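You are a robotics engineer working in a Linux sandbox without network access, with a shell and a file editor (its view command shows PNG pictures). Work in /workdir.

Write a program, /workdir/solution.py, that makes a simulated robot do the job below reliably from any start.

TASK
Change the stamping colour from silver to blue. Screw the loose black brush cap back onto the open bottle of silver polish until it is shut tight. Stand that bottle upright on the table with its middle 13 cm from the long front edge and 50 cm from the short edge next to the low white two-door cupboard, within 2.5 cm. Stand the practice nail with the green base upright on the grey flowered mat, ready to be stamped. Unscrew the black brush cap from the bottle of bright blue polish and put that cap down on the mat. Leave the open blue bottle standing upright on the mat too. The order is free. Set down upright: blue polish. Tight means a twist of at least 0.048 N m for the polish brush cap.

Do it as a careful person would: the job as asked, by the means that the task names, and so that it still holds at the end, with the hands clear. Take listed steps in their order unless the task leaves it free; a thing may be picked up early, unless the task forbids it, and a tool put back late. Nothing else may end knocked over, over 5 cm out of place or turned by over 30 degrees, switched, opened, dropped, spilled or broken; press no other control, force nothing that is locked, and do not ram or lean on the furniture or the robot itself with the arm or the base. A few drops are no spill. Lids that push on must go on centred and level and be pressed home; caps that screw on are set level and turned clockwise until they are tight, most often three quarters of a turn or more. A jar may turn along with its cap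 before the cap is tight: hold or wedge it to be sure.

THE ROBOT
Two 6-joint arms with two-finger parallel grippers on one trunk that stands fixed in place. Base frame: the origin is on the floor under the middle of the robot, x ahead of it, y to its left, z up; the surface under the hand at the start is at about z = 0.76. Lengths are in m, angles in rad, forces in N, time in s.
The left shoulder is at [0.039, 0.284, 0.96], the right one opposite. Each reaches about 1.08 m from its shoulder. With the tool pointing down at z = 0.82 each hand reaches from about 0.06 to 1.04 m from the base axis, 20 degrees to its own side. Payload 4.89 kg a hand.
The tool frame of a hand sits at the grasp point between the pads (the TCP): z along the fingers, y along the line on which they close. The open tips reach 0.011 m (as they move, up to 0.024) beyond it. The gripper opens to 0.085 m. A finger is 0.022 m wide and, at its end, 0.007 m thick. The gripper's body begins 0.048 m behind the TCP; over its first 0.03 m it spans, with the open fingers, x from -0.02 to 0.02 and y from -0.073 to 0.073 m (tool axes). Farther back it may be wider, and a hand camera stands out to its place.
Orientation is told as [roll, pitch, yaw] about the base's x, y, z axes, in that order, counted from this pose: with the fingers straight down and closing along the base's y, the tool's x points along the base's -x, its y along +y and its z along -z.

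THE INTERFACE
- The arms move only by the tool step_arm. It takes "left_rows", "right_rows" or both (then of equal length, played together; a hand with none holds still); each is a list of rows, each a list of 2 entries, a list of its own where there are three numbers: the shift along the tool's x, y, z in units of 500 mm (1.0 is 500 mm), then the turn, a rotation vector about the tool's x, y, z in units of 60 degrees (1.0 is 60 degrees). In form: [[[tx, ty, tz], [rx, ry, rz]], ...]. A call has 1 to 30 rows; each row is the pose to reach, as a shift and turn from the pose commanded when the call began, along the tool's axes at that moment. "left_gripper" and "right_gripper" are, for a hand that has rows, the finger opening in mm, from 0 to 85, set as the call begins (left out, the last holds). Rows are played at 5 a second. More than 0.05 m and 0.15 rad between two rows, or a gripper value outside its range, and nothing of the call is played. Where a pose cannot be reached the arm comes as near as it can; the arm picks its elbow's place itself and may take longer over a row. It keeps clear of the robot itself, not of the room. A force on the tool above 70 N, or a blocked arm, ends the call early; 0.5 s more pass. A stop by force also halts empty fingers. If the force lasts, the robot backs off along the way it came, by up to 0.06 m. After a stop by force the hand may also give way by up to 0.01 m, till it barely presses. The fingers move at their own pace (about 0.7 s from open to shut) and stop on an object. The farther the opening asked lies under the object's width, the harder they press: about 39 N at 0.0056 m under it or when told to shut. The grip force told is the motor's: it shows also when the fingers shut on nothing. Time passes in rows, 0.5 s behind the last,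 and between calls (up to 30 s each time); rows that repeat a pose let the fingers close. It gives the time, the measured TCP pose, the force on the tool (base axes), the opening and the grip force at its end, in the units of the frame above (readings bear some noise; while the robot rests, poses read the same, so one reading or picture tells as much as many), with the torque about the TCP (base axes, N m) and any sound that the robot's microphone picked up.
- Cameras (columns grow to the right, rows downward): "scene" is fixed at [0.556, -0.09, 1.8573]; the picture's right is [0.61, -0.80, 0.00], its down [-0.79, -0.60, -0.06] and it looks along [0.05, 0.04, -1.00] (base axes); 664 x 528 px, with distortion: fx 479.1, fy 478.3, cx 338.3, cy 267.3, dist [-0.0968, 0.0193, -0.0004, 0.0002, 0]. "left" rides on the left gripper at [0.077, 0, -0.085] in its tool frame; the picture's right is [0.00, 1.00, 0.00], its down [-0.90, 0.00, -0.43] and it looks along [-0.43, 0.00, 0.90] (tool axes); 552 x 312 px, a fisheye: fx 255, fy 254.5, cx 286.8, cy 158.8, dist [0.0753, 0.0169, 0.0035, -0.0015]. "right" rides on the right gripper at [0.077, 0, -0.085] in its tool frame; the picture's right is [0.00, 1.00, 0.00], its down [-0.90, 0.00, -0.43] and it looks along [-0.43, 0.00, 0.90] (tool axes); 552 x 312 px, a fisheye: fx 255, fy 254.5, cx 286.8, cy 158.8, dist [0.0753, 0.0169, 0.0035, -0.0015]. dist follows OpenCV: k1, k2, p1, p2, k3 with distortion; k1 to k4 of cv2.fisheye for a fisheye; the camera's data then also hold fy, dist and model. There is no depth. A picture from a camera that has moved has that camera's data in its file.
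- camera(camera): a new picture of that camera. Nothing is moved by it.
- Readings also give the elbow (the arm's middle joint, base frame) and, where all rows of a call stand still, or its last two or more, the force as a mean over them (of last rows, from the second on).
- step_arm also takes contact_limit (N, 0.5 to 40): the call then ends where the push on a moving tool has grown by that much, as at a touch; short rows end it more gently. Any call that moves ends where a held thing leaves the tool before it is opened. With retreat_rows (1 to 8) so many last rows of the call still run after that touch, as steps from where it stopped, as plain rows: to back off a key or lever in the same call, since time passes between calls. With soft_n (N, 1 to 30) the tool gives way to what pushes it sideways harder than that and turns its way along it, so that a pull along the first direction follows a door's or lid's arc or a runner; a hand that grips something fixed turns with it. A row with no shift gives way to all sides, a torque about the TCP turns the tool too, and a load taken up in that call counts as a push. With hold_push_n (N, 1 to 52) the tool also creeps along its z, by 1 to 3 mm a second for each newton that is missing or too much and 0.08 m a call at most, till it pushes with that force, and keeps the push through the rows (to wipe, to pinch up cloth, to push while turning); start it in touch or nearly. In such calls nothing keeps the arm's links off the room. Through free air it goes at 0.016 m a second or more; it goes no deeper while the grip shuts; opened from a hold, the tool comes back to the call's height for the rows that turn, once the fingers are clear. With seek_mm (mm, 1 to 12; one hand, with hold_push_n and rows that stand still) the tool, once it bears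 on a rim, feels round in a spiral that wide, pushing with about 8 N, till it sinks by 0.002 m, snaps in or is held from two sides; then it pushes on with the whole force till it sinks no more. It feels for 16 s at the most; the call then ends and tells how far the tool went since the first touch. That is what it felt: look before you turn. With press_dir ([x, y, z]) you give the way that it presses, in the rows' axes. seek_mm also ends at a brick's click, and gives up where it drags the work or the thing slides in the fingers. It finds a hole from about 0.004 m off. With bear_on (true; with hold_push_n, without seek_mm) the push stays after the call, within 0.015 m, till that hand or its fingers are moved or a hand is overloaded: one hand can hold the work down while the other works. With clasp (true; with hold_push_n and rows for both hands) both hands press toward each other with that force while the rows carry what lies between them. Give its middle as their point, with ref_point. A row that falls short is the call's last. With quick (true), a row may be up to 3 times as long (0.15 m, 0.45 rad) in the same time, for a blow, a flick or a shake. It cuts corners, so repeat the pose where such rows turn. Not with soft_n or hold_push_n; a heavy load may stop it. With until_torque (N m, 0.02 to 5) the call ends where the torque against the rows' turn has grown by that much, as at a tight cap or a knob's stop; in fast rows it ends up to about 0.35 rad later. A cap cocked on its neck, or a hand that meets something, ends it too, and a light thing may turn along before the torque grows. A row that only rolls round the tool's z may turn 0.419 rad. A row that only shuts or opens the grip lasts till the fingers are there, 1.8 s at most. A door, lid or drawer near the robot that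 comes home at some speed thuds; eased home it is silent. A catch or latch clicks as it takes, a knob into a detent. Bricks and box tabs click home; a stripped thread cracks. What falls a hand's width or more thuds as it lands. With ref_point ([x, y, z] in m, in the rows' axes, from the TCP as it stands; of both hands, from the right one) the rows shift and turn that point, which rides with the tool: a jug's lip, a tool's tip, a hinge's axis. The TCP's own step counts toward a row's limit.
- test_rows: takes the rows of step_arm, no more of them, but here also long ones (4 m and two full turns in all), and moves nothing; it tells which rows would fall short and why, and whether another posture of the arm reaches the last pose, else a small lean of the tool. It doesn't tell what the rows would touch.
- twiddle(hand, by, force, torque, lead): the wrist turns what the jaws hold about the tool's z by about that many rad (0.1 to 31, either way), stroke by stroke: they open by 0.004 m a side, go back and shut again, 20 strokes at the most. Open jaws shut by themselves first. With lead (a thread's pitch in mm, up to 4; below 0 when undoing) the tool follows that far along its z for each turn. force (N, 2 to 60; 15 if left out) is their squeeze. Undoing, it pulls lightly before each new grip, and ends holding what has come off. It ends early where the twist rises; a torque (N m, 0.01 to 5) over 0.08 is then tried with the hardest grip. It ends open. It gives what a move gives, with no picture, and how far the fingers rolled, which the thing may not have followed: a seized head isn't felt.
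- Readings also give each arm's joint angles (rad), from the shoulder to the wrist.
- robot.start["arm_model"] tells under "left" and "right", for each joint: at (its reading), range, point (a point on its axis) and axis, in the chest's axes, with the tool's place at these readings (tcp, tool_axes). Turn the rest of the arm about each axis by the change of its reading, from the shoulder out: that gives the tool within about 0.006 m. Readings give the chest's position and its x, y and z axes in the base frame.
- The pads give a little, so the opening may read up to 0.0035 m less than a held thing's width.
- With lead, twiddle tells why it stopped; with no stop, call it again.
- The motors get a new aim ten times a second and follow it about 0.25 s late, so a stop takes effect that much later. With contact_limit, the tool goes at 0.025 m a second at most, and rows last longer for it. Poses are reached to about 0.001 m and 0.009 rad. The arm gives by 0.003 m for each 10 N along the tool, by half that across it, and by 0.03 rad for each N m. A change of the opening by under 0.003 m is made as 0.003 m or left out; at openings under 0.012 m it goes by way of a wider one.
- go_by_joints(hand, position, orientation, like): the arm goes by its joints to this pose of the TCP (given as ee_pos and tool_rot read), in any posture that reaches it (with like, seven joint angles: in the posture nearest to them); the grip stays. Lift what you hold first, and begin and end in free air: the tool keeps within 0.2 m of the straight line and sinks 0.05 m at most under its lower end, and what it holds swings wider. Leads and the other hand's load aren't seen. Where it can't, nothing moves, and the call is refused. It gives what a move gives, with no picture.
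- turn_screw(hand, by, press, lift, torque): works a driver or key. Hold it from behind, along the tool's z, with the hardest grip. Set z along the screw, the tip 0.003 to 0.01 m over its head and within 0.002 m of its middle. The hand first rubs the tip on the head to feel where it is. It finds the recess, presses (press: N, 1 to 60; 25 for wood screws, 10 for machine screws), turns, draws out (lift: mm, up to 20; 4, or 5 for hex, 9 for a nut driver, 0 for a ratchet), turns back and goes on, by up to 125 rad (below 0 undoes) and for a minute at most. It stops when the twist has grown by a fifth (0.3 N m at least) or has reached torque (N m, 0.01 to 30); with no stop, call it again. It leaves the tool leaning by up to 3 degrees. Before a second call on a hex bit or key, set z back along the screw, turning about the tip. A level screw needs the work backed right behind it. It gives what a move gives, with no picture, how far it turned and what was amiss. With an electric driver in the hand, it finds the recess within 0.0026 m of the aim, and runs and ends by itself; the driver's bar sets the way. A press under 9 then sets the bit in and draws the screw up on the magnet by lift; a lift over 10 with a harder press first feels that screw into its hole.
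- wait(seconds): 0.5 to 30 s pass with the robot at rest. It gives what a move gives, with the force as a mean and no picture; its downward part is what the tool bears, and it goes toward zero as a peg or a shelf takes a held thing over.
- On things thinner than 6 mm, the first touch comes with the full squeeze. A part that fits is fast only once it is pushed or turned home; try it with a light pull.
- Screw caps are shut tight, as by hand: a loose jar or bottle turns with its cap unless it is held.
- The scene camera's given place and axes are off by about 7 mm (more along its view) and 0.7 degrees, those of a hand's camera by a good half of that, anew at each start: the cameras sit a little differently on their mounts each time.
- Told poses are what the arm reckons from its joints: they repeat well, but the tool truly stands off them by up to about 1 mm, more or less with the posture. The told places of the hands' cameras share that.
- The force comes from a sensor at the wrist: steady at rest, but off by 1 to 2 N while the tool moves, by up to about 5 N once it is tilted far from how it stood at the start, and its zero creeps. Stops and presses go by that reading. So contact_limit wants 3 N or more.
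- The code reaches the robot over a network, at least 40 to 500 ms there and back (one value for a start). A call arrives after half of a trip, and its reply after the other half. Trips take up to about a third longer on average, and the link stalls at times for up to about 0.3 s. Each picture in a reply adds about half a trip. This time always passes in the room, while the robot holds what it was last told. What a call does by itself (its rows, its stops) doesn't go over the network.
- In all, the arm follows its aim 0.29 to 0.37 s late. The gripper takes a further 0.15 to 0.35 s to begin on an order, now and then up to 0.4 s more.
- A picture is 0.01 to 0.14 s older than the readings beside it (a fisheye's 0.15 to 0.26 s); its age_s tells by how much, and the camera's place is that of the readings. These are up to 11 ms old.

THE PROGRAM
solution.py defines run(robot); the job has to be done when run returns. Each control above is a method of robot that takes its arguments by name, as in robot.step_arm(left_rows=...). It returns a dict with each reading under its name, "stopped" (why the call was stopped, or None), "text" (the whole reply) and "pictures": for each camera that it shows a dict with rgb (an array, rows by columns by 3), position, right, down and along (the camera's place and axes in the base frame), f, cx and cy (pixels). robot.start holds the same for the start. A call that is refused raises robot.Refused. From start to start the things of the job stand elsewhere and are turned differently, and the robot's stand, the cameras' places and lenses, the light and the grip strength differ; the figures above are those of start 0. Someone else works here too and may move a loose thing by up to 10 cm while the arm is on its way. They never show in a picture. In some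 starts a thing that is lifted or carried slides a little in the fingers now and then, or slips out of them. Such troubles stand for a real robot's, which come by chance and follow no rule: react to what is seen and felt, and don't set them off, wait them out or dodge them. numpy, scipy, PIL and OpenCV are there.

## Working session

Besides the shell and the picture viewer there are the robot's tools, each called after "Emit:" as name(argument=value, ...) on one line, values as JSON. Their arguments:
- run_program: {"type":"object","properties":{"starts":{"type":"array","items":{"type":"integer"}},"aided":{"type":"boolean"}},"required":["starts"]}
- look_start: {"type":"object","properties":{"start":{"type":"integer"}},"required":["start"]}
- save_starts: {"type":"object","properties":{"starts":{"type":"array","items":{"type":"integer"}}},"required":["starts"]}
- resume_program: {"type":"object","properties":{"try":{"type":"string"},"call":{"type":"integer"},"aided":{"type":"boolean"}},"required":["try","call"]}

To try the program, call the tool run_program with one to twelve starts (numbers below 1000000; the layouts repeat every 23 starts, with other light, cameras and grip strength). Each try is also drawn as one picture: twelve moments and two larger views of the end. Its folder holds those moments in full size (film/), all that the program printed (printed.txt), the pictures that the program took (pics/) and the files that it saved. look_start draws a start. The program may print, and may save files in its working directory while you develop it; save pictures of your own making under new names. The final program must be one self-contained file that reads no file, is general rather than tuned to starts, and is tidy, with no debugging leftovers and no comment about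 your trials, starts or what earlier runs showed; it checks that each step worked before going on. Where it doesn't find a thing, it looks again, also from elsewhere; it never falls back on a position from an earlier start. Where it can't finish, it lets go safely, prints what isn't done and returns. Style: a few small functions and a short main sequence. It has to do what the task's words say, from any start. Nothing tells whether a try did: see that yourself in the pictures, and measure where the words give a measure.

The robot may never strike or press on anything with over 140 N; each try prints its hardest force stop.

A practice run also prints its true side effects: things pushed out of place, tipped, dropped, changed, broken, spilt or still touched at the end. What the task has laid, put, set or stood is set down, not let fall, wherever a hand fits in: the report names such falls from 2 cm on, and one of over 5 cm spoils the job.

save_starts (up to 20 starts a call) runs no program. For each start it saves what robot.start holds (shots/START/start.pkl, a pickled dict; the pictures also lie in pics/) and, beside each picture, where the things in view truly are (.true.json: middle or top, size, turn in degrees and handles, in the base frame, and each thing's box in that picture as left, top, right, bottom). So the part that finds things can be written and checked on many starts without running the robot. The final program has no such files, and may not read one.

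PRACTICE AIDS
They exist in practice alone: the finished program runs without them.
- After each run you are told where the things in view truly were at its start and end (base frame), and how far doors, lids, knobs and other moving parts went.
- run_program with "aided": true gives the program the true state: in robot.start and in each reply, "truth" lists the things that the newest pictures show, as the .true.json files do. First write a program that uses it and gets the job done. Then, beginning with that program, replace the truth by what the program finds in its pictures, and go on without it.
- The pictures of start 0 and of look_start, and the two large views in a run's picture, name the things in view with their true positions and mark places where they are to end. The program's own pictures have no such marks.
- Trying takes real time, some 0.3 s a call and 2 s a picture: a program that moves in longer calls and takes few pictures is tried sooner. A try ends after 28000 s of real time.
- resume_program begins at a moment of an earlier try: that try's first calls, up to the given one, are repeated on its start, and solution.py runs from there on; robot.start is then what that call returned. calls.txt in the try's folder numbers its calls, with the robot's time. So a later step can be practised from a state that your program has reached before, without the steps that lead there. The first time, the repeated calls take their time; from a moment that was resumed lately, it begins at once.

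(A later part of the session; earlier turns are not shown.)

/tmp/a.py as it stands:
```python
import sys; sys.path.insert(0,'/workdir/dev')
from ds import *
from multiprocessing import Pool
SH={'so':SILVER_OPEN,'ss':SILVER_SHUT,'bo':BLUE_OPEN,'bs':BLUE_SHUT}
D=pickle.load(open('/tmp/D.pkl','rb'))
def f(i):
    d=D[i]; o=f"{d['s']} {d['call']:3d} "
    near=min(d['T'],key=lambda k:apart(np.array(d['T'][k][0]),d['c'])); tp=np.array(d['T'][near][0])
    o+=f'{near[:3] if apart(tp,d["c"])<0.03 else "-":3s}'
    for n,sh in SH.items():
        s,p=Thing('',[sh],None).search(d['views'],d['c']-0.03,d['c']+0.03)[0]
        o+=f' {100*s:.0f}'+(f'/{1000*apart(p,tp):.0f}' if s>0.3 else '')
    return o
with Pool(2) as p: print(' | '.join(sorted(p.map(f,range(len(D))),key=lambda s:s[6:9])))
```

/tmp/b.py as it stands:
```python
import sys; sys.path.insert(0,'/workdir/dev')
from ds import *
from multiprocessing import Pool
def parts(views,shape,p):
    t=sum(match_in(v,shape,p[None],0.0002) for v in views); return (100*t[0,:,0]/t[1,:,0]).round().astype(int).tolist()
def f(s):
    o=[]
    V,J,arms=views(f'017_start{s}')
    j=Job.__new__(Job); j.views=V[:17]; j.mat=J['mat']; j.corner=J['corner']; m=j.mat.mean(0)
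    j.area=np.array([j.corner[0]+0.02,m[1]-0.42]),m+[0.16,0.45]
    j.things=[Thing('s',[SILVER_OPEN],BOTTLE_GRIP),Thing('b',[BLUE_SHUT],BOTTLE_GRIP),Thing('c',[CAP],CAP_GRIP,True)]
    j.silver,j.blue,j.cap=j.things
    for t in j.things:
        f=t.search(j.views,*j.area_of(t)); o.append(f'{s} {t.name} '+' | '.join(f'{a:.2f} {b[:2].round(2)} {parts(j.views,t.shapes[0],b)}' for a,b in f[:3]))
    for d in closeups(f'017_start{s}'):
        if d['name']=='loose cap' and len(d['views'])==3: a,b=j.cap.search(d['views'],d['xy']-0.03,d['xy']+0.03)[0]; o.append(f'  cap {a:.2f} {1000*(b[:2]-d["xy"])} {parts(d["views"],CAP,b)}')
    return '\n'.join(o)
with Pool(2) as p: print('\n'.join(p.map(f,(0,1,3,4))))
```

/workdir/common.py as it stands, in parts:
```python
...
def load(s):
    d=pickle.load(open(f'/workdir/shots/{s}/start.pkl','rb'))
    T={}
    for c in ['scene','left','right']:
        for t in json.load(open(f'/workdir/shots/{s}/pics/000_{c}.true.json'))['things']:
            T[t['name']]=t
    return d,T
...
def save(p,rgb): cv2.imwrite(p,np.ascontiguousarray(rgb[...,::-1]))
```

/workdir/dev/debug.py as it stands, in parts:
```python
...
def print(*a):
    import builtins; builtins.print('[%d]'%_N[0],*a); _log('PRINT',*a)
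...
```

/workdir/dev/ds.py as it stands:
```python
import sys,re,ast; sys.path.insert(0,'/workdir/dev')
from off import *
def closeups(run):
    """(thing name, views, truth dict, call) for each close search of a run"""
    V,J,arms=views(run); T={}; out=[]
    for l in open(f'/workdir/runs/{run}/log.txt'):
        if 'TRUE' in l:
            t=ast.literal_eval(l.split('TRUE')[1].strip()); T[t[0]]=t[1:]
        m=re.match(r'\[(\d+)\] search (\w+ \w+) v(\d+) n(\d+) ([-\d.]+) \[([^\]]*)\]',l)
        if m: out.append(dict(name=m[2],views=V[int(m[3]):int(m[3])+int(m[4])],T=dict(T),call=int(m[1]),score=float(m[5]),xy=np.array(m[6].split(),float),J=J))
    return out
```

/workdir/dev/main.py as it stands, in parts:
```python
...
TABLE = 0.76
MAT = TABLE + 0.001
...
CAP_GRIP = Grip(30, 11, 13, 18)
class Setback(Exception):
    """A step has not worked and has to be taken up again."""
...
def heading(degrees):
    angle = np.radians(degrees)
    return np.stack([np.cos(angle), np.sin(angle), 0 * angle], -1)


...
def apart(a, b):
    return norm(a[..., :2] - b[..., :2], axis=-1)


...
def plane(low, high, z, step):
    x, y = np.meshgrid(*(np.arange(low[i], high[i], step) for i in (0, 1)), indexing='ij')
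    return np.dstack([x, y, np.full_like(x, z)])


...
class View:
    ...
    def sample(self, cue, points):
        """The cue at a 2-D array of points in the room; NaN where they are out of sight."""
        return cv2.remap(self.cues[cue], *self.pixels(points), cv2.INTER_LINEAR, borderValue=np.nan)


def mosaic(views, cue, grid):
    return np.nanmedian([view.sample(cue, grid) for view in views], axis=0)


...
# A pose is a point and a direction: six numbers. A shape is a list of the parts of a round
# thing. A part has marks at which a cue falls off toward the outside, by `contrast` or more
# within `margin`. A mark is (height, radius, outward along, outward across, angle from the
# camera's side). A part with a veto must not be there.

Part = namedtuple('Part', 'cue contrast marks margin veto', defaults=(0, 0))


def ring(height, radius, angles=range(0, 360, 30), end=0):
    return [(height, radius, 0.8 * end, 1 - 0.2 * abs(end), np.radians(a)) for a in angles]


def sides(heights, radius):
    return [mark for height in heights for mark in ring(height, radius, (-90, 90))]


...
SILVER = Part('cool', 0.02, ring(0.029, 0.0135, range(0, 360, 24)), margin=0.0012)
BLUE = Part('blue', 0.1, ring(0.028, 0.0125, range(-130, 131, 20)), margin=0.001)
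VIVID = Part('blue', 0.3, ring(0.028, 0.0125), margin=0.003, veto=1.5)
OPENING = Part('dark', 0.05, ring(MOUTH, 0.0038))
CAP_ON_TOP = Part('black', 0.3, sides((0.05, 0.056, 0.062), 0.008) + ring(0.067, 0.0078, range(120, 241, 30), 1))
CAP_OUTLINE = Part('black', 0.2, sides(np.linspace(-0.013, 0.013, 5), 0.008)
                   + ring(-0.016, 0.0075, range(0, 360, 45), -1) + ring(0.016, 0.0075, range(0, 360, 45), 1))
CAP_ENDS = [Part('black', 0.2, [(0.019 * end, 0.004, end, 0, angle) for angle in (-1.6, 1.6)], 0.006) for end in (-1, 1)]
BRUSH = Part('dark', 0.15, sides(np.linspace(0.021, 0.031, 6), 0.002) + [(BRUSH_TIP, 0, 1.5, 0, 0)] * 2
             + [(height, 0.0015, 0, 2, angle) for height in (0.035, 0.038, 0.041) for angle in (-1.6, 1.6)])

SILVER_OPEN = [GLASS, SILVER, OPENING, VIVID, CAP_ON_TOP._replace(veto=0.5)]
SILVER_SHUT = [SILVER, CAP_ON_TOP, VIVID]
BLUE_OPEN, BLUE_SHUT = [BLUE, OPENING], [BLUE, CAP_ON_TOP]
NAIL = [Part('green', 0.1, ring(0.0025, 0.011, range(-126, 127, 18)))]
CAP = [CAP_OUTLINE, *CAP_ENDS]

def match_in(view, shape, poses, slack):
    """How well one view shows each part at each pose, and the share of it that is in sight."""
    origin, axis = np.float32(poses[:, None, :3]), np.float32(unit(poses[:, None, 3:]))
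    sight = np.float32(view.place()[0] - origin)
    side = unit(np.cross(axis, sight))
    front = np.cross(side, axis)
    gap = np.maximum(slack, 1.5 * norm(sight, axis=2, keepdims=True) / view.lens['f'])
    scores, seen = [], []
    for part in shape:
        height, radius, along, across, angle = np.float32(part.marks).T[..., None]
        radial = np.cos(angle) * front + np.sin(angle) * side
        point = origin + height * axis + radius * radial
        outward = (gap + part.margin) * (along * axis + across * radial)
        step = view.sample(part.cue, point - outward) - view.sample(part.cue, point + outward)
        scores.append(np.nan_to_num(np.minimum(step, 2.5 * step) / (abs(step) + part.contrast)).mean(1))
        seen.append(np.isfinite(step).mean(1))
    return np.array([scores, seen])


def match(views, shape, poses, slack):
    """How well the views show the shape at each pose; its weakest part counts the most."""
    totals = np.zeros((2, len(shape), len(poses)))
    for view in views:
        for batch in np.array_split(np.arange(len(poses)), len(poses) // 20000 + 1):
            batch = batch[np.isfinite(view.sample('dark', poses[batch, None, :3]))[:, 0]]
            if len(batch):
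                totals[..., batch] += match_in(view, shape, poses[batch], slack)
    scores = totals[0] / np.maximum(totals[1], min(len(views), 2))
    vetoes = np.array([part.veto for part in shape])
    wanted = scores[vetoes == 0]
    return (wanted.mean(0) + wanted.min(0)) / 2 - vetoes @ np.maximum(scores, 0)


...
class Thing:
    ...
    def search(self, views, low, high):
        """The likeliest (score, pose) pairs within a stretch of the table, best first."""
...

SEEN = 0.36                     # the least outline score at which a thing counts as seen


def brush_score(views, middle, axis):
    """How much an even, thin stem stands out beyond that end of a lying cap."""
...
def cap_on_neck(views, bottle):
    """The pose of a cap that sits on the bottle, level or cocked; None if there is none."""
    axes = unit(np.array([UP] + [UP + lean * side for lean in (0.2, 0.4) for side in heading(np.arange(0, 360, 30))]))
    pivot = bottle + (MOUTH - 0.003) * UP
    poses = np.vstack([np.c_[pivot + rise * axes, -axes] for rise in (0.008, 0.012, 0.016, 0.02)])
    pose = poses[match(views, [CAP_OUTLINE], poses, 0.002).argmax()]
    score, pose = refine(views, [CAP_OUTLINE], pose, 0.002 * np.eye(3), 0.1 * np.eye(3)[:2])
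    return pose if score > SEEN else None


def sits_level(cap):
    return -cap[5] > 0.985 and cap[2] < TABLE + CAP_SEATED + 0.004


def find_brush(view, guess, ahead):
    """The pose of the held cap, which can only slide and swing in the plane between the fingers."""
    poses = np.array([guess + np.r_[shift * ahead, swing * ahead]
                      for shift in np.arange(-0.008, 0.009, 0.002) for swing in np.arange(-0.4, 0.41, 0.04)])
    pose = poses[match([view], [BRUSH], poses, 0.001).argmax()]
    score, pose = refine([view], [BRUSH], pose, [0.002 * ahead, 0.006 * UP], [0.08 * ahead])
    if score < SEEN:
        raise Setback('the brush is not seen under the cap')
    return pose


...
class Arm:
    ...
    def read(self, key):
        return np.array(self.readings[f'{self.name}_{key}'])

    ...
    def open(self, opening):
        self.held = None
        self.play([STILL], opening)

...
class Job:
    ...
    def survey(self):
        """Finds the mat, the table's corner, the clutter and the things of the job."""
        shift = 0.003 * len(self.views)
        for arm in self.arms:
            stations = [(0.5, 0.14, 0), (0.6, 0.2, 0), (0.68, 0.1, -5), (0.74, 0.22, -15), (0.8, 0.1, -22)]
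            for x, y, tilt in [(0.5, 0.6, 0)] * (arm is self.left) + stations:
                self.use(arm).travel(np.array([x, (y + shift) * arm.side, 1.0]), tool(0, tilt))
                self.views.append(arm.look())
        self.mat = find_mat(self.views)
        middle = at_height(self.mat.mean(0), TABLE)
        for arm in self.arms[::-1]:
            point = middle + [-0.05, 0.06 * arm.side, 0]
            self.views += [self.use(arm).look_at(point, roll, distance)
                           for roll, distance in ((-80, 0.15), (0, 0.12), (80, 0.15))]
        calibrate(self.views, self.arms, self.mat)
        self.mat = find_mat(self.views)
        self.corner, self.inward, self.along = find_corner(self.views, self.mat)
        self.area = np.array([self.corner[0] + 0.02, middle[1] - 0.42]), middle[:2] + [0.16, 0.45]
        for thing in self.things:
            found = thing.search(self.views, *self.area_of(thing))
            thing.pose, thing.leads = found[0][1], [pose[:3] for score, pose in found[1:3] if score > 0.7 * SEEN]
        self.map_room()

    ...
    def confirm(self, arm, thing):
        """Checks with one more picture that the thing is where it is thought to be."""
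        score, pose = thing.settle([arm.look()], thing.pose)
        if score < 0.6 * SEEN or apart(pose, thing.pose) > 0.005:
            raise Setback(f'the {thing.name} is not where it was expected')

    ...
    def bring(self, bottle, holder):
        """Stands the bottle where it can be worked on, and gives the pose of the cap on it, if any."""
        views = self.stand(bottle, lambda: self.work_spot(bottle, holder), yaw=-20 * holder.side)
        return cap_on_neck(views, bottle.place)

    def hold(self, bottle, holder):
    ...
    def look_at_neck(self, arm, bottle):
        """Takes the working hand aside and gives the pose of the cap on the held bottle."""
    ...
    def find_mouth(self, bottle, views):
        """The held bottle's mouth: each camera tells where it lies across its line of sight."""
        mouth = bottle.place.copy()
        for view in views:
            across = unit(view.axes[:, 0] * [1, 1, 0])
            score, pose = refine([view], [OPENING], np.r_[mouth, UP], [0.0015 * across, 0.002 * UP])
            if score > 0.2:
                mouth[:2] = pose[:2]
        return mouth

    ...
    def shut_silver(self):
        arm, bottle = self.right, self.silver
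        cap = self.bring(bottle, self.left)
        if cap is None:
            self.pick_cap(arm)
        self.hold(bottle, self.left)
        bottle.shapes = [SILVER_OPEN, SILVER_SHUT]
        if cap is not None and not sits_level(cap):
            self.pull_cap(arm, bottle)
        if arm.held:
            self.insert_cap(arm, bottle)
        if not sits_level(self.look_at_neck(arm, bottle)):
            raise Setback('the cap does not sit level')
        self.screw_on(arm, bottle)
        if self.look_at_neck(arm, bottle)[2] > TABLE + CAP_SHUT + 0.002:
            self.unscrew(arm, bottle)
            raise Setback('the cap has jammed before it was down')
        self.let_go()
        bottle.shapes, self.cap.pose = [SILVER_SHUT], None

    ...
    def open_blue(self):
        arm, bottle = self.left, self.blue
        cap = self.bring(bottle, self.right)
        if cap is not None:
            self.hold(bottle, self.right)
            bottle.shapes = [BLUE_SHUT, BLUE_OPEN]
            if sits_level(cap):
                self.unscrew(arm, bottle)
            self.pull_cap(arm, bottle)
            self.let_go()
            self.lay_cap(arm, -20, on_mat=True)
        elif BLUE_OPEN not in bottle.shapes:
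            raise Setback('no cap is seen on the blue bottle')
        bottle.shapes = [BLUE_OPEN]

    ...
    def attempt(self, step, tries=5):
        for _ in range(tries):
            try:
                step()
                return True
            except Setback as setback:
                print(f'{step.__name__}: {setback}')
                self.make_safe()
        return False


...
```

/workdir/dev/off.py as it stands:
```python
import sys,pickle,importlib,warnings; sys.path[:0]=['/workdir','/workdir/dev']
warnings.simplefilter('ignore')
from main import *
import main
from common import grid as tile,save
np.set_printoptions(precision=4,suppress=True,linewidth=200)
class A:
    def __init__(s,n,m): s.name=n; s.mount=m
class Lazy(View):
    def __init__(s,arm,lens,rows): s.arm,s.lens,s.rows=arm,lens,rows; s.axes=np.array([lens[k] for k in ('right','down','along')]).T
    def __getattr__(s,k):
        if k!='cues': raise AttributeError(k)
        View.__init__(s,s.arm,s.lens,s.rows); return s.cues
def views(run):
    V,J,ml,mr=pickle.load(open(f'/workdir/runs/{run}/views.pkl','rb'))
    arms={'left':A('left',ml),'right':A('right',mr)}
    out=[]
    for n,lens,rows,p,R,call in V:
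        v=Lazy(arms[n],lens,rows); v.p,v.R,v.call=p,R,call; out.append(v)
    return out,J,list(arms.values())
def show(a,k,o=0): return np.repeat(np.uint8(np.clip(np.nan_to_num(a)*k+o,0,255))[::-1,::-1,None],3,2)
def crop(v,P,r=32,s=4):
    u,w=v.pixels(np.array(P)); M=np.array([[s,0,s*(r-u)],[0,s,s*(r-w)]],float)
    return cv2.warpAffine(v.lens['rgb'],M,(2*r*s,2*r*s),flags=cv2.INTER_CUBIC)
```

```bash
cd /workdir && cat > /tmp/c.py <<'E'
import sys; sys.path.insert(0,'/workdir/dev')
from ds import *
def lev(views,xy,r=0.009,h=0.029):
    P=(np.r_[xy[:2],TABLE+h]+r*heading(np.arange(0,360,20)))[None]
    return [round(float(np.nanmedian([v.sample(c,P) for v in views])),2) for c in ('dark','cool','blue','green')]
ims=[]
for s,sil,rol in ((0,(0.531,-0.203),(0.69,0.34)),(1,(0.725,-0.004),(0.738,0.291)),(3,(0.572,0.232),(0.688,0.39)),(4,(0.461,0.043),(0.64,0.289))):
    V,J,arms=views(f'017_start{s}'); V=V[:17]
    print(s,'silver',lev(V,sil),lev(V,sil,0.022),'roller',lev(V,rol),lev(V,rol,0.022))
    if s in (0,4):
      for P in (sil,rol):
        W=[v for v in V if np.isfinite(v.sample('dark',np.array([[[*P,0.79]]])))[0,0]]; print(len(W))
        ims+=([crop(v,(*P,0.785),25,3) for v in W]+[np.zeros((150,150,3),np.uint8)]*9)[:9]
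save('/workdir/view/a.png',tile(ims,9))
D=pickle.load(open('/tmp/D.pkl','rb'))
for d in D:
    for n in ('silver','blue'):
        tp=np.array(d['T'][n][0])
        if apart(tp,d['c'])<0.02 and (d['s'],d['call']) not in((3,298),(3,634),(0,265)): print(n[0],lev(d['views'],tp,0.0105),end=' ')
E
OMP_NUM_THREADS=1 timeout 300 python /tmp/c.py
```

```text
0 silver [0.29, 0.03, 0.02, -0.02] [0.04, -0.0, -0.0, -0.0] roller [0.82, 0.43, 0.05, -0.05] [0.29, -0.03, -0.03, -0.0]
4
3
1 silver [0.32, 0.02, 0.02, -0.02] [0.16, -0.01, -0.01, -0.01] roller [0.9, 0.51, 0.05, -0.05] [0.4, -0.03, -0.03, -0.01]
3 silver [0.28, 0.04, 0.03, -0.03] [0.1, 0.0, -0.0, -0.0] roller [1.18, 0.48, 0.05, -0.05] [0.68, -0.05, -0.05, -0.02]
4 silver [0.42, 0.03, 0.02, -0.03] [0.24, -0.0, -0.0, -0.01] roller [0.77, 0.52, 0.07, -0.07] [0.26, -0.02, -0.03, -0.0]
4
3
s [0.36, 0.04, 0.03, -0.03] s [0.32, 0.05, 0.04, -0.04] s [0.37, 0.03, 0.03, -0.03] b [0.85, 0.24, 0.21, -0.21] s [0.46, 0.03, 0.02, -0.03] s [0.43, 0.04, 0.03, -0.03] s [0.47, 0.04, 0.03, -0.03] b [0.92, 0.33, 0.31, -0.31] b [0.91, 0.29, 0.27, -0.27] b [0.68, 0.49, 0.45, -0.45] b [0.71, 0.54, 0.5, -0.5] s [0.36, 0.03, 0.03, -0.03] s [0.41, 0.03, 0.03, -0.03] s [0.43, 0.06, 0.03, -0.04] s [0.36, 0.05, 0.03, -0.03] b [0.91, 0.32, 0.3, -0.3] s [0.38, 0.05, 0.04, -0.04] s [0.38, 0.06, 0.04, -0.04] s [0.45, 0.03, 0.02, -0.03] s [0.42, 0.04, 0.04, -0.04] s [0.43, 0.05, 0.03, -0.03] b [0.94, 0.42, 0.38, -0.38] b [0.95, 0.31, 0.29, -0.29] b [0.68, 0.6, 0.54, -0.54] 
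```

View /workdir/view/a.png

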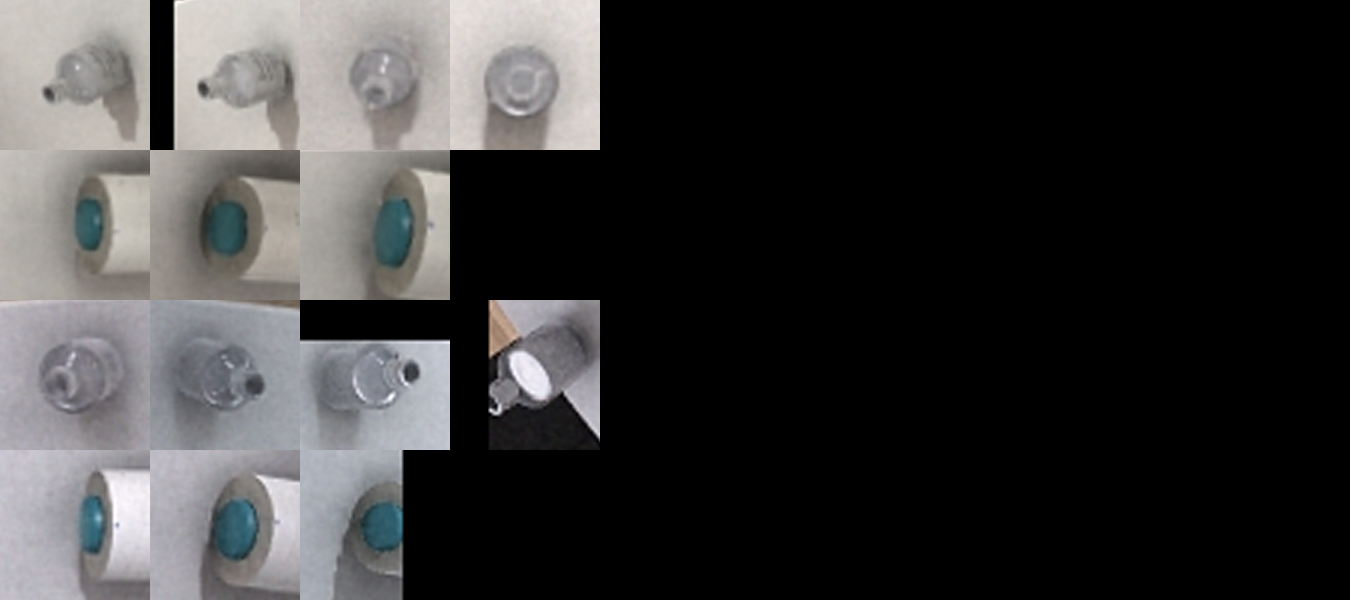

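```bash
cd /workdir && cat > /tmp/c.py <<'E'
import sys; sys.path.insert(0,'/workdir/dev')
from ds import *
def lev(views,p):
    P=(p[:3]+np.linspace(-0.011,0.011,7)[:,None]*p[3:])[None]
    return [np.nanpercentile([v.sample(c,P) for v in views],(10,50,90)).round(2).tolist() for c in ('black',)]
for s in (0,1,3,4):
    V,J,arms=views(f'017_start{s}'); V=V[:17]; t=Thing('c',[CAP],CAP_GRIP,True)
    m=J['mat'].mean(0)
    print(s,'mat',np.nanpercentile(mosaic(V,'black',plane(m-0.1,m+0.1,MAT,0.003)),(10,50,90)).round(2),end=' ')
    for xy in (m+[-0.019,-0.021],m+[0.11,-0.1],m+[-0.208,0.4],m+[-0.048,0.19]):
        a,p=t.search(V,xy-0.02,xy+0.02)[0]; print(round(a,2),lev(V,p),end=' ')
    print()
    for d in closeups(f'017_start{s}'):
        if d['name']=='loose cap' and len(d['views'])==3: a,b=t.search(d['views'],d['xy']-0.01,d['xy']+0.01)[0]; print('   close',lev(d['views'],b))
E
OMP_NUM_THREADS=1 timeout 300 python /tmp/c.py
```

```text
0 mat [-0.15  0.31  0.52] 0.55 [[0.65, 1.09, 1.18]] 0.53 [[0.71, 0.78, 0.85]] 0.51 [[0.79, 0.91, 1.06]] 0.45 [[0.85, 0.99, 1.43]] 
   close [[1.03, 1.08, 1.11]]
1 mat [-0.17  0.27  0.47] 0.58 [[0.99, 1.08, 1.22]] 0.54 [[0.65, 0.76, 0.84]] 0.5 [[0.73, 0.95, 1.09]] 0.51 [[0.8, 0.93, 1.33]] 
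   close [[0.99, 1.0, 1.09]]
   close [[1.13, 1.26, 1.46]]
3 mat [-0.14  0.3   0.52] 0.6 [[0.99, 1.07, 1.16]] 0.55 [[0.72, 0.79, 0.9]] 0.51 [[1.07, 1.24, 1.32]] 0.45 [[0.74, 1.1, 1.44]] 
   close [[1.04, 1.08, 1.24]]
4 mat [-0.15  0.31  0.51] 0.59 [[1.03, 1.13, 1.3]] 0.53 [[0.64, 0.82, 0.97]] 0.52 [[0.74, 0.84, 0.98]] 0.47 [[0.92, 1.05, 1.49]] 
   close [[0.87, 1.07, 1.25]]
   close [[1.22, 1.32, 1.46]]
```

```bash
cd /workdir && python - <<'E'
s=open('dev/main.py').read()
def rep(a,b,n=1):
    global s
    assert s.count(a)==n,(a,s.count(a))
    s=s.replace(a,b)
rep("""# thing. A part has marks at which a cue falls off toward the outside, by `contrast` or more
# within `margin`. A mark is (height, radius, outward along, outward across, angle from the
# camera's side). A part with a veto must not be there.

Part = namedtuple('Part', 'cue contrast marks margin veto', defaults=(0, 0))
""","""# thing. A part has marks at which a cue falls off toward the outside within a margin, or
# exceeds a level, by its contrast or more. A mark is (height, radius, outward along, outward
# across, angle from the camera's side). A part with a veto must not be there.

Part = namedtuple('Part', 'cue contrast marks margin level veto', defaults=(0, None, 0))
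""")
rep("""BLUE = Part('blue', 0.1, ring(0.028, 0.0125, range(-130, 131, 20)), margin=0.001)
VIVID = Part('blue', 0.3, ring(0.028, 0.0125), margin=0.003, veto=1.5)
""","""BLUE = Part('blue', 0.18, ring(0.028, 0.0125, range(-130, 131, 20)), margin=0.001)
COLOURED = Part('cool', 0.05, ring(0.028, 0.012, range(-90, 91, 30)), level=0.13, veto=1)
""")
rep("OPENING, VIVID,","OPENING, COLOURED,"); rep("CAP_ON_TOP, VIVID]","CAP_ON_TOP, COLOURED]")
rep("CAP = [CAP_OUTLINE, *CAP_ENDS]","CAP = [CAP_OUTLINE, *CAP_ENDS, Part('black', 0.08, sides((-0.01, 0, 0.01), 0.004), level=0.75)]")
rep("""        step = view.sample(part.cue, point - outward) - view.sample(part.cue, point + outward)
""","""        step = view.sample(part.cue, point - outward) - (part.level or view.sample(part.cue, point + outward))
""")
open('dev/main.py','w').write(s)
E
sed -i "s/'bs':BLUE_SHUT}/'bs':BLUE_SHUT,'cap':CAP}/; s/Thing('',\[sh\],None)/Thing('',[sh],None,n=='cap')/; s/if s>0.3 else/if s>0.36 else/" /tmp/a.py
OMP_NUM_THREADS=1 timeout 250 python /tmp/b.py | grep -v " b " | sed 's/, /,/g'; OMP_NUM_THREADS=1 timeout 300 python /tmp/a.py
```

```text
0 s 0.44 [0.69 0.34] [71,68,31,-43,-4] | 0.22 [ 0.53 -0.2 ] [18,46,17,-161,-5] | 0.12 [ 0.66 -0.2 ] [37,23,24,0,26]
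0 c 0.54 [ 0.88 -0.07] [40,77,76,63] | 0.51 [0.69 0.35] [42,66,64,63] | 0.46 [0.84 0.14] [31,68,61,66]
  cap 0.64 [0.2148 0.1859] [54,82,78,81]
1 s 0.43 [0.74 0.29] [74,71,35,-20,-10] | 0.39 [ 0.72 -0.  ] [29,43,87,-172,4] | 0.08 [ 0.7  -0.23] [4,38,2,-35,-7]
1 c 0.59 [ 0.93 -0.12] [48,80,76,80] | 0.49 [0.89 0.08] [37,78,62,53] | 0.47 [0.74 0.3 ] [42,69,58,45]
  cap 0.62 [0.1886 0.0854] [51,82,80,79]
  cap 0.70 [ 0.3331 -0.2459] [61,80,84,86]
3 s 0.48 [0.69 0.39] [68,64,43,-58,6] | 0.33 [0.57 0.23] [20,54,67,-160,-4] | 0.07 [0.71 0.45] [10,-3,52,-190,4]
3 c 0.60 [ 0.88 -0.02] [48,80,76,81] | 0.53 [0.7 0.4] [38,75,76,85] | 0.51 [0.8  0.42] [45,65,45,70]
  cap 0.61 [-0.1088  0.1539] [50,82,74,82]
4 s 0.70 [0.64 0.29] [68,78,68,-20,-2] | 0.29 [0.46 0.05] [14,31,84,-172,4] | 0.13 [ 0.6  -0.24] [8,39,8,-13,-12]
4 c 0.59 [ 0.83 -0.12] [48,80,72,80] | 0.50 [0.79 0.08] [32,75,68,78] | 0.44 [0.64 0.3 ] [38,70,55,22]
  cap 0.59 [-0.0846 -0.6192] [52,83,79,55]
  cap 0.70 [-0.5057  0.2288] [62,80,85,88]
0  42 -   17 15 11 9 -68 | 0  52 -   5 8 11 5 -59 | 0 204 -   21 33 21 12 37/168 | 0 238 -   -0 13 16 10 -52 | 0 279 -   19 15 20 6 37/162 | 0 318 -   27 16 14 7 -44 | 0 341 -   25 21 19 10 40/165 | 0 351 -   25 11 10 7 -47 | 0 355 -   24 17 17 6 26 | 3 172 -   18 22 21 10 38/169 | 3 176 -   17 13 22 6 30 | 3 823 -   26 27 32 22 50/195 | 3 827 -   32 30 31 25 55/195 | 4 336 -   32 25 29 21 50/202 | 4 340 -   29 30 35 27 55/202 | 4 388 -   28 27 28 22 52/202 | 4 392 -   37/208 30 35 25 55/202 | 4 544 -   7 14 10 7 22 | 0 243 blu 29 34 27 60/2 40/7 | 0 265 blu 15 13 17 9 -27 | 1 175 blu 30 30 37/2 60/1 42/4 | 1 192 blu 27 36/5 27 58/1 35 | 1 271 blu 22 31 54/3 28 -3 | 1 288 blu 13 15 69/2 8 43/30 | 3 207 blu 33 28 28 59/1 38/5 | 3 298 blu 22 55/40 35 31 65/32 | 3 634 blu 20 51/39 39/9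 28 45/12 | 4 159 blu 26 28 24 63/0 42/6 | 4 176 blu 17 40/4 14 59/1 36/6 | 4 271 blu 17 15 73/2 12 38/32 | 0 843 gre 21 12 11 5 -46 | 0 859 gre 16 11 18 9 6 | 1 293 gre 16 10 13 5 -59 | 1 309 gre 24 19 38/35 9 39/39 | 3 742 gre 10 12 13 4 -38 | 3 763 gre 21 13 10 5 -42 | 3 779 gre 16 11 24 9 21 | 3 789 gre 12 10 19 10 24 | 4 276 gre 9 14 13 5 11 | 4 292 gre 24 16 21 10 14 | 0  57 sil 50/2 22 30 10 -98 | 0  97 sil 55/1 26 32 13 -103 | 0 194 sil 4 46/1 17 27 -16 | 1  45 sil 60/1 21 29 9 -93 | 1  61 sil 52/1 21 31 9 -101 | 1 170 sil 7 51/1 13 27 -24 | 3  43 sil 56/0 22 30 11 -86 | 3  60 sil 58/1 23 32 11 -90 | 3 145 sil 7 59/1 20 31 -19 | 3 162 sil 13 59/1 16 29 -18 | 3 242 sil 11 54/2 26 28 47/43 | 3 302 sil 22 23 29 17 34 | 4  42 sil 46/1 23 25 12 -64 | 4  59 sil 61/0 23 33 11 -95 | 4 154 sil 12 62/1 16 27 -11
```

```bash
cd /workdir && python - <<'E'
s=open('dev/main.py').read()
def rep(a,b,n=1):
    global s
    assert s.count(a)==n,(a,s.count(a))
    s=s.replace(a,b)
rep("COLOURED, CAP_ON_TOP._replace(veto=0.5)]","COLOURED]")
rep("CAP = [CAP_OUTLINE, *CAP_ENDS, Part('black', 0.08, sides((-0.01, 0, 0.01), 0.004), level=0.75)]",
"CAP = [CAP_OUTLINE, *CAP_ENDS, CAP_COLOUR, CAP_COLOUR._replace(cue='cool', level=0.3, veto=True)]")
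rep("BRUSH = Part(","CAP_COLOUR = Part('black', 0.08, sides((-0.012, -0.004, 0.004, 0.012), 0.004), level=0.75)\nBRUSH = Part(")
rep("level=0.13, veto=1)","level=0.13, veto=True)"); rep("defaults=(0, None, 0)","defaults=(0, None, False)")
rep("""        scores.append(np.nan_to_num(np.minimum(step, 2.5 * step) / (abs(step) + part.contrast)).mean(1))
""","""        votes = np.nan_to_num(step / (abs(step) + part.contrast))
        scores.append((np.maximum(votes, 0) if part.veto else np.minimum(votes, 2.5 * votes)).mean(1))
""")
rep("""    wanted = scores[vetoes == 0]
    return (wanted.mean(0) + wanted.min(0)) / 2 - vetoes @ np.maximum(scores, 0)
""","""    return (scores[~vetoes].mean(0) + scores[~vetoes].min(0)) / 2 - 1.5 * scores[vetoes].sum(0)
""")
open('dev/main.py','w').write(s)
E
OMP_NUM_THREADS=1 timeout 250 python /tmp/b.py | grep -v " b " | sed 's/, /,/g'; OMP_NUM_THREADS=1 timeout 300 python /tmp/a.py | sed -E 's/ -[0-9]+ \|/ |/g'
```

```text
0 s 0.22 [ 0.53 -0.2 ] [18,46,17,0] | 0.15 [0.71 0.4 ] [19,7,34,0] | 0.08 [0.71 0.37] [3,-2,-5,0]
0 c 0.54 [ 0.88 -0.07] [40,77,76,59,0] | 0.45 [0.84 0.13] [28,73,66,65,8] | 0.43 [ 1.01 -0.21] [35,55,80,37,0]
  cap 0.64 [0.2437 0.2229] [54,82,78,80,0]
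1 s 0.41 [ 0.72 -0.  ] [29,43,87,0] | 0.05 [0.7  0.31] [26,-8,35,0] | 0.04 [ 0.82 -0.25] [4,6,4,0]
1 c 0.59 [ 0.93 -0.12] [48,80,76,80,0] | 0.51 [0.89 0.08] [38,78,64,64,4] | 0.41 [ 1.   -0.28] [30,58,51,29,0]
  cap 0.62 [0.1942 0.1441] [51,82,80,79,0]
  cap 0.69 [ 0.2979 -0.2473] [61,80,84,86,0]
3 s 0.33 [0.57 0.23] [20,54,67,0] | 0.21 [0.68 0.39] [48,33,29,8] | 0.09 [0.71 0.45] [11,-3,52,0]
3 c 0.60 [ 0.88 -0.02] [48,80,76,80,0] | 0.49 [0.8  0.42] [45,65,46,55,0] | 0.48 [0.86 0.42] [44,53,64,63,0]
  cap 0.61 [-0.1088  0.1539] [50,82,74,81,0]
4 s 0.31 [0.46 0.05] [14,31,83,0] | 0.13 [0.66 0.33] [29,2,36,0] | 0.08 [0.61 0.35] [47,0,1,0]
4 c 0.60 [ 0.83 -0.12] [49,80,78,79,0] | 0.47 [0.79 0.08] [32,75,68,77,6] | 0.39 [ 0.97 -0.21] [31,33,76,35,0]
  cap 0.60 [-0.0601 -0.6223] [52,83,79,58,0]
  cap 0.70 [-0.5057  0.2288] [62,80,85,88,0]
0  42 -   12 13 11 9 | 0  52 -   10 8 11 5 | 0 204 -   21 33 21 12 36/168 | 0 238 -   -2 6 16 10 | 0 279 -   19 15 20 6 36/161 | 0 318 -   27 16 14 7 | 0 341 -   25 21 19 10 39/165 | 0 351 -   25 10 10 7 | 0 355 -   22 17 17 6 35 | 3 172 -   18 22 21 10 34 | 3 176 -   17 13 22 6 22 | 3 823 -   1 6 32 22 4 | 3 827 -   -1 2 31 25 9 | 4 336 -   1 4 29 21 | 4 340 -   -1 2 35 27 2 | 4 388 -   4 1 28 22 4 | 4 392 -   -1 1 35 25 | 4 544 -   1 3 10 7 21 | 0 243 blu 6 3 27 60/2 13 | 0 265 blu 8 -1 17 9 | 1 175 blu -4 6 37/2 60/1 8 | 1 192 blu -0 6 27 58/1 19 | 1 271 blu -4 0 54/3 28 | 1 288 blu 11 14 69/2 8 43/30 | 3 207 blu -4 8 28 59/1 12 | 3 298 blu 24 55/40 35 31 65/33 | 3 634 blu 20 51/39 39/9 28 65/31 | 4 159 blu 5 6 24 63/0 5 | 4 176 blu 0 9 14 59/1 16 | 4 271 blu 5 3 73/2 12 38/32 | 0 843 gre 22 12 11 5 | 0 859 gre 16 11 18 9 14 | 1 293 gre 16 6 13 5 | 1 309 gre 24 11 38/35 9 21 | 3 742 gre 10 9 13 4 | 3 763 gre 11 1 10 5 | 3 779 gre 16 11 24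 9 19 | 3 789 gre 12 10 19 10 22 | 4 276 gre 12 14 13 5 5 | 4 292 gre 27 16 21 10 1 | 0  57 sil 54/2 22 30 10 | 0  97 sil 57/1 26 32 13 | 0 194 sil 31 46/1 17 27 | 1  45 sil 63/1 21 29 9 | 1  61 sil 56/1 21 31 9 | 1 170 sil 25 51/1 13 27 | 3  43 sil 60/0 22 30 11 | 3  60 sil 60/1 23 32 11 | 3 145 sil 40/2 59/1 20 31 | 3 162 sil 17 59/1 16 29 | 3 242 sil 23 54/2 26 28 | 3 302 sil 5 23 29 17 20 | 4  42 sil 53/1 23 25 12 | 4  59 sil 65/0 23 33 11 | 4 154 sil 24 62/1 16 27 -13
```

```bash
cd /workdir && python - <<'E'
s=open('dev/main.py').read()
def rep(a,b,n=1):
    global s
    assert s.count(a)==n,(a,s.count(a))
    s=s.replace(a,b)
rep("""SEEN = 0.36                     # the least outline score at which a thing counts as seen


""","")
rep("""
STILL = ""","""
SEEN, LIKELY, HINTED = 0.42, 0.3, 0.15      # outline scores
STILL = """)
rep("return pose if score > SEEN else None","return pose if score > LIKELY else None")
rep("""    if score < SEEN:
        raise Setback('the brush""","""    if score < LIKELY:
        raise Setback('the brush""")
rep("score > 0.7 * SEEN","score > HINTED",2)
rep("score < 0.6 * SEEN","score < HINTED")
rep("            if score > 0.2:","            if score > LIKELY:")
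rep('''and gives the pose of the cap on it, if any."""''','''and tells whether a cap is on it."""''')
rep("        return cap_on_neck(views, bottle.place)\n","        return cap_on_neck(views, bottle.place) is not None\n")
rep("""        cap = self.bring(bottle, self.left)
        if cap is None:
""","""        capped = self.bring(bottle, self.left)
        if not capped:
""")
rep("if cap is not None and not sits_level(cap):","if capped and not sits_level(self.look_at_neck(arm, bottle)):")
rep("""        cap = self.bring(bottle, self.right)
        if cap is not None:
""","""        if self.bring(bottle, self.right):
""")
rep("            if sits_level(cap):","            if sits_level(self.look_at_neck(arm, bottle)):")
rep("""            except Setback as setback:
                print""","""            except Setback as setback:
                print""")
open('dev/main.py','w').write(s)
E
cat dev/main.py dev/debug.py > solution.py; python -c "import solution"; rm -f log.txt
```

```text
(no output)
```

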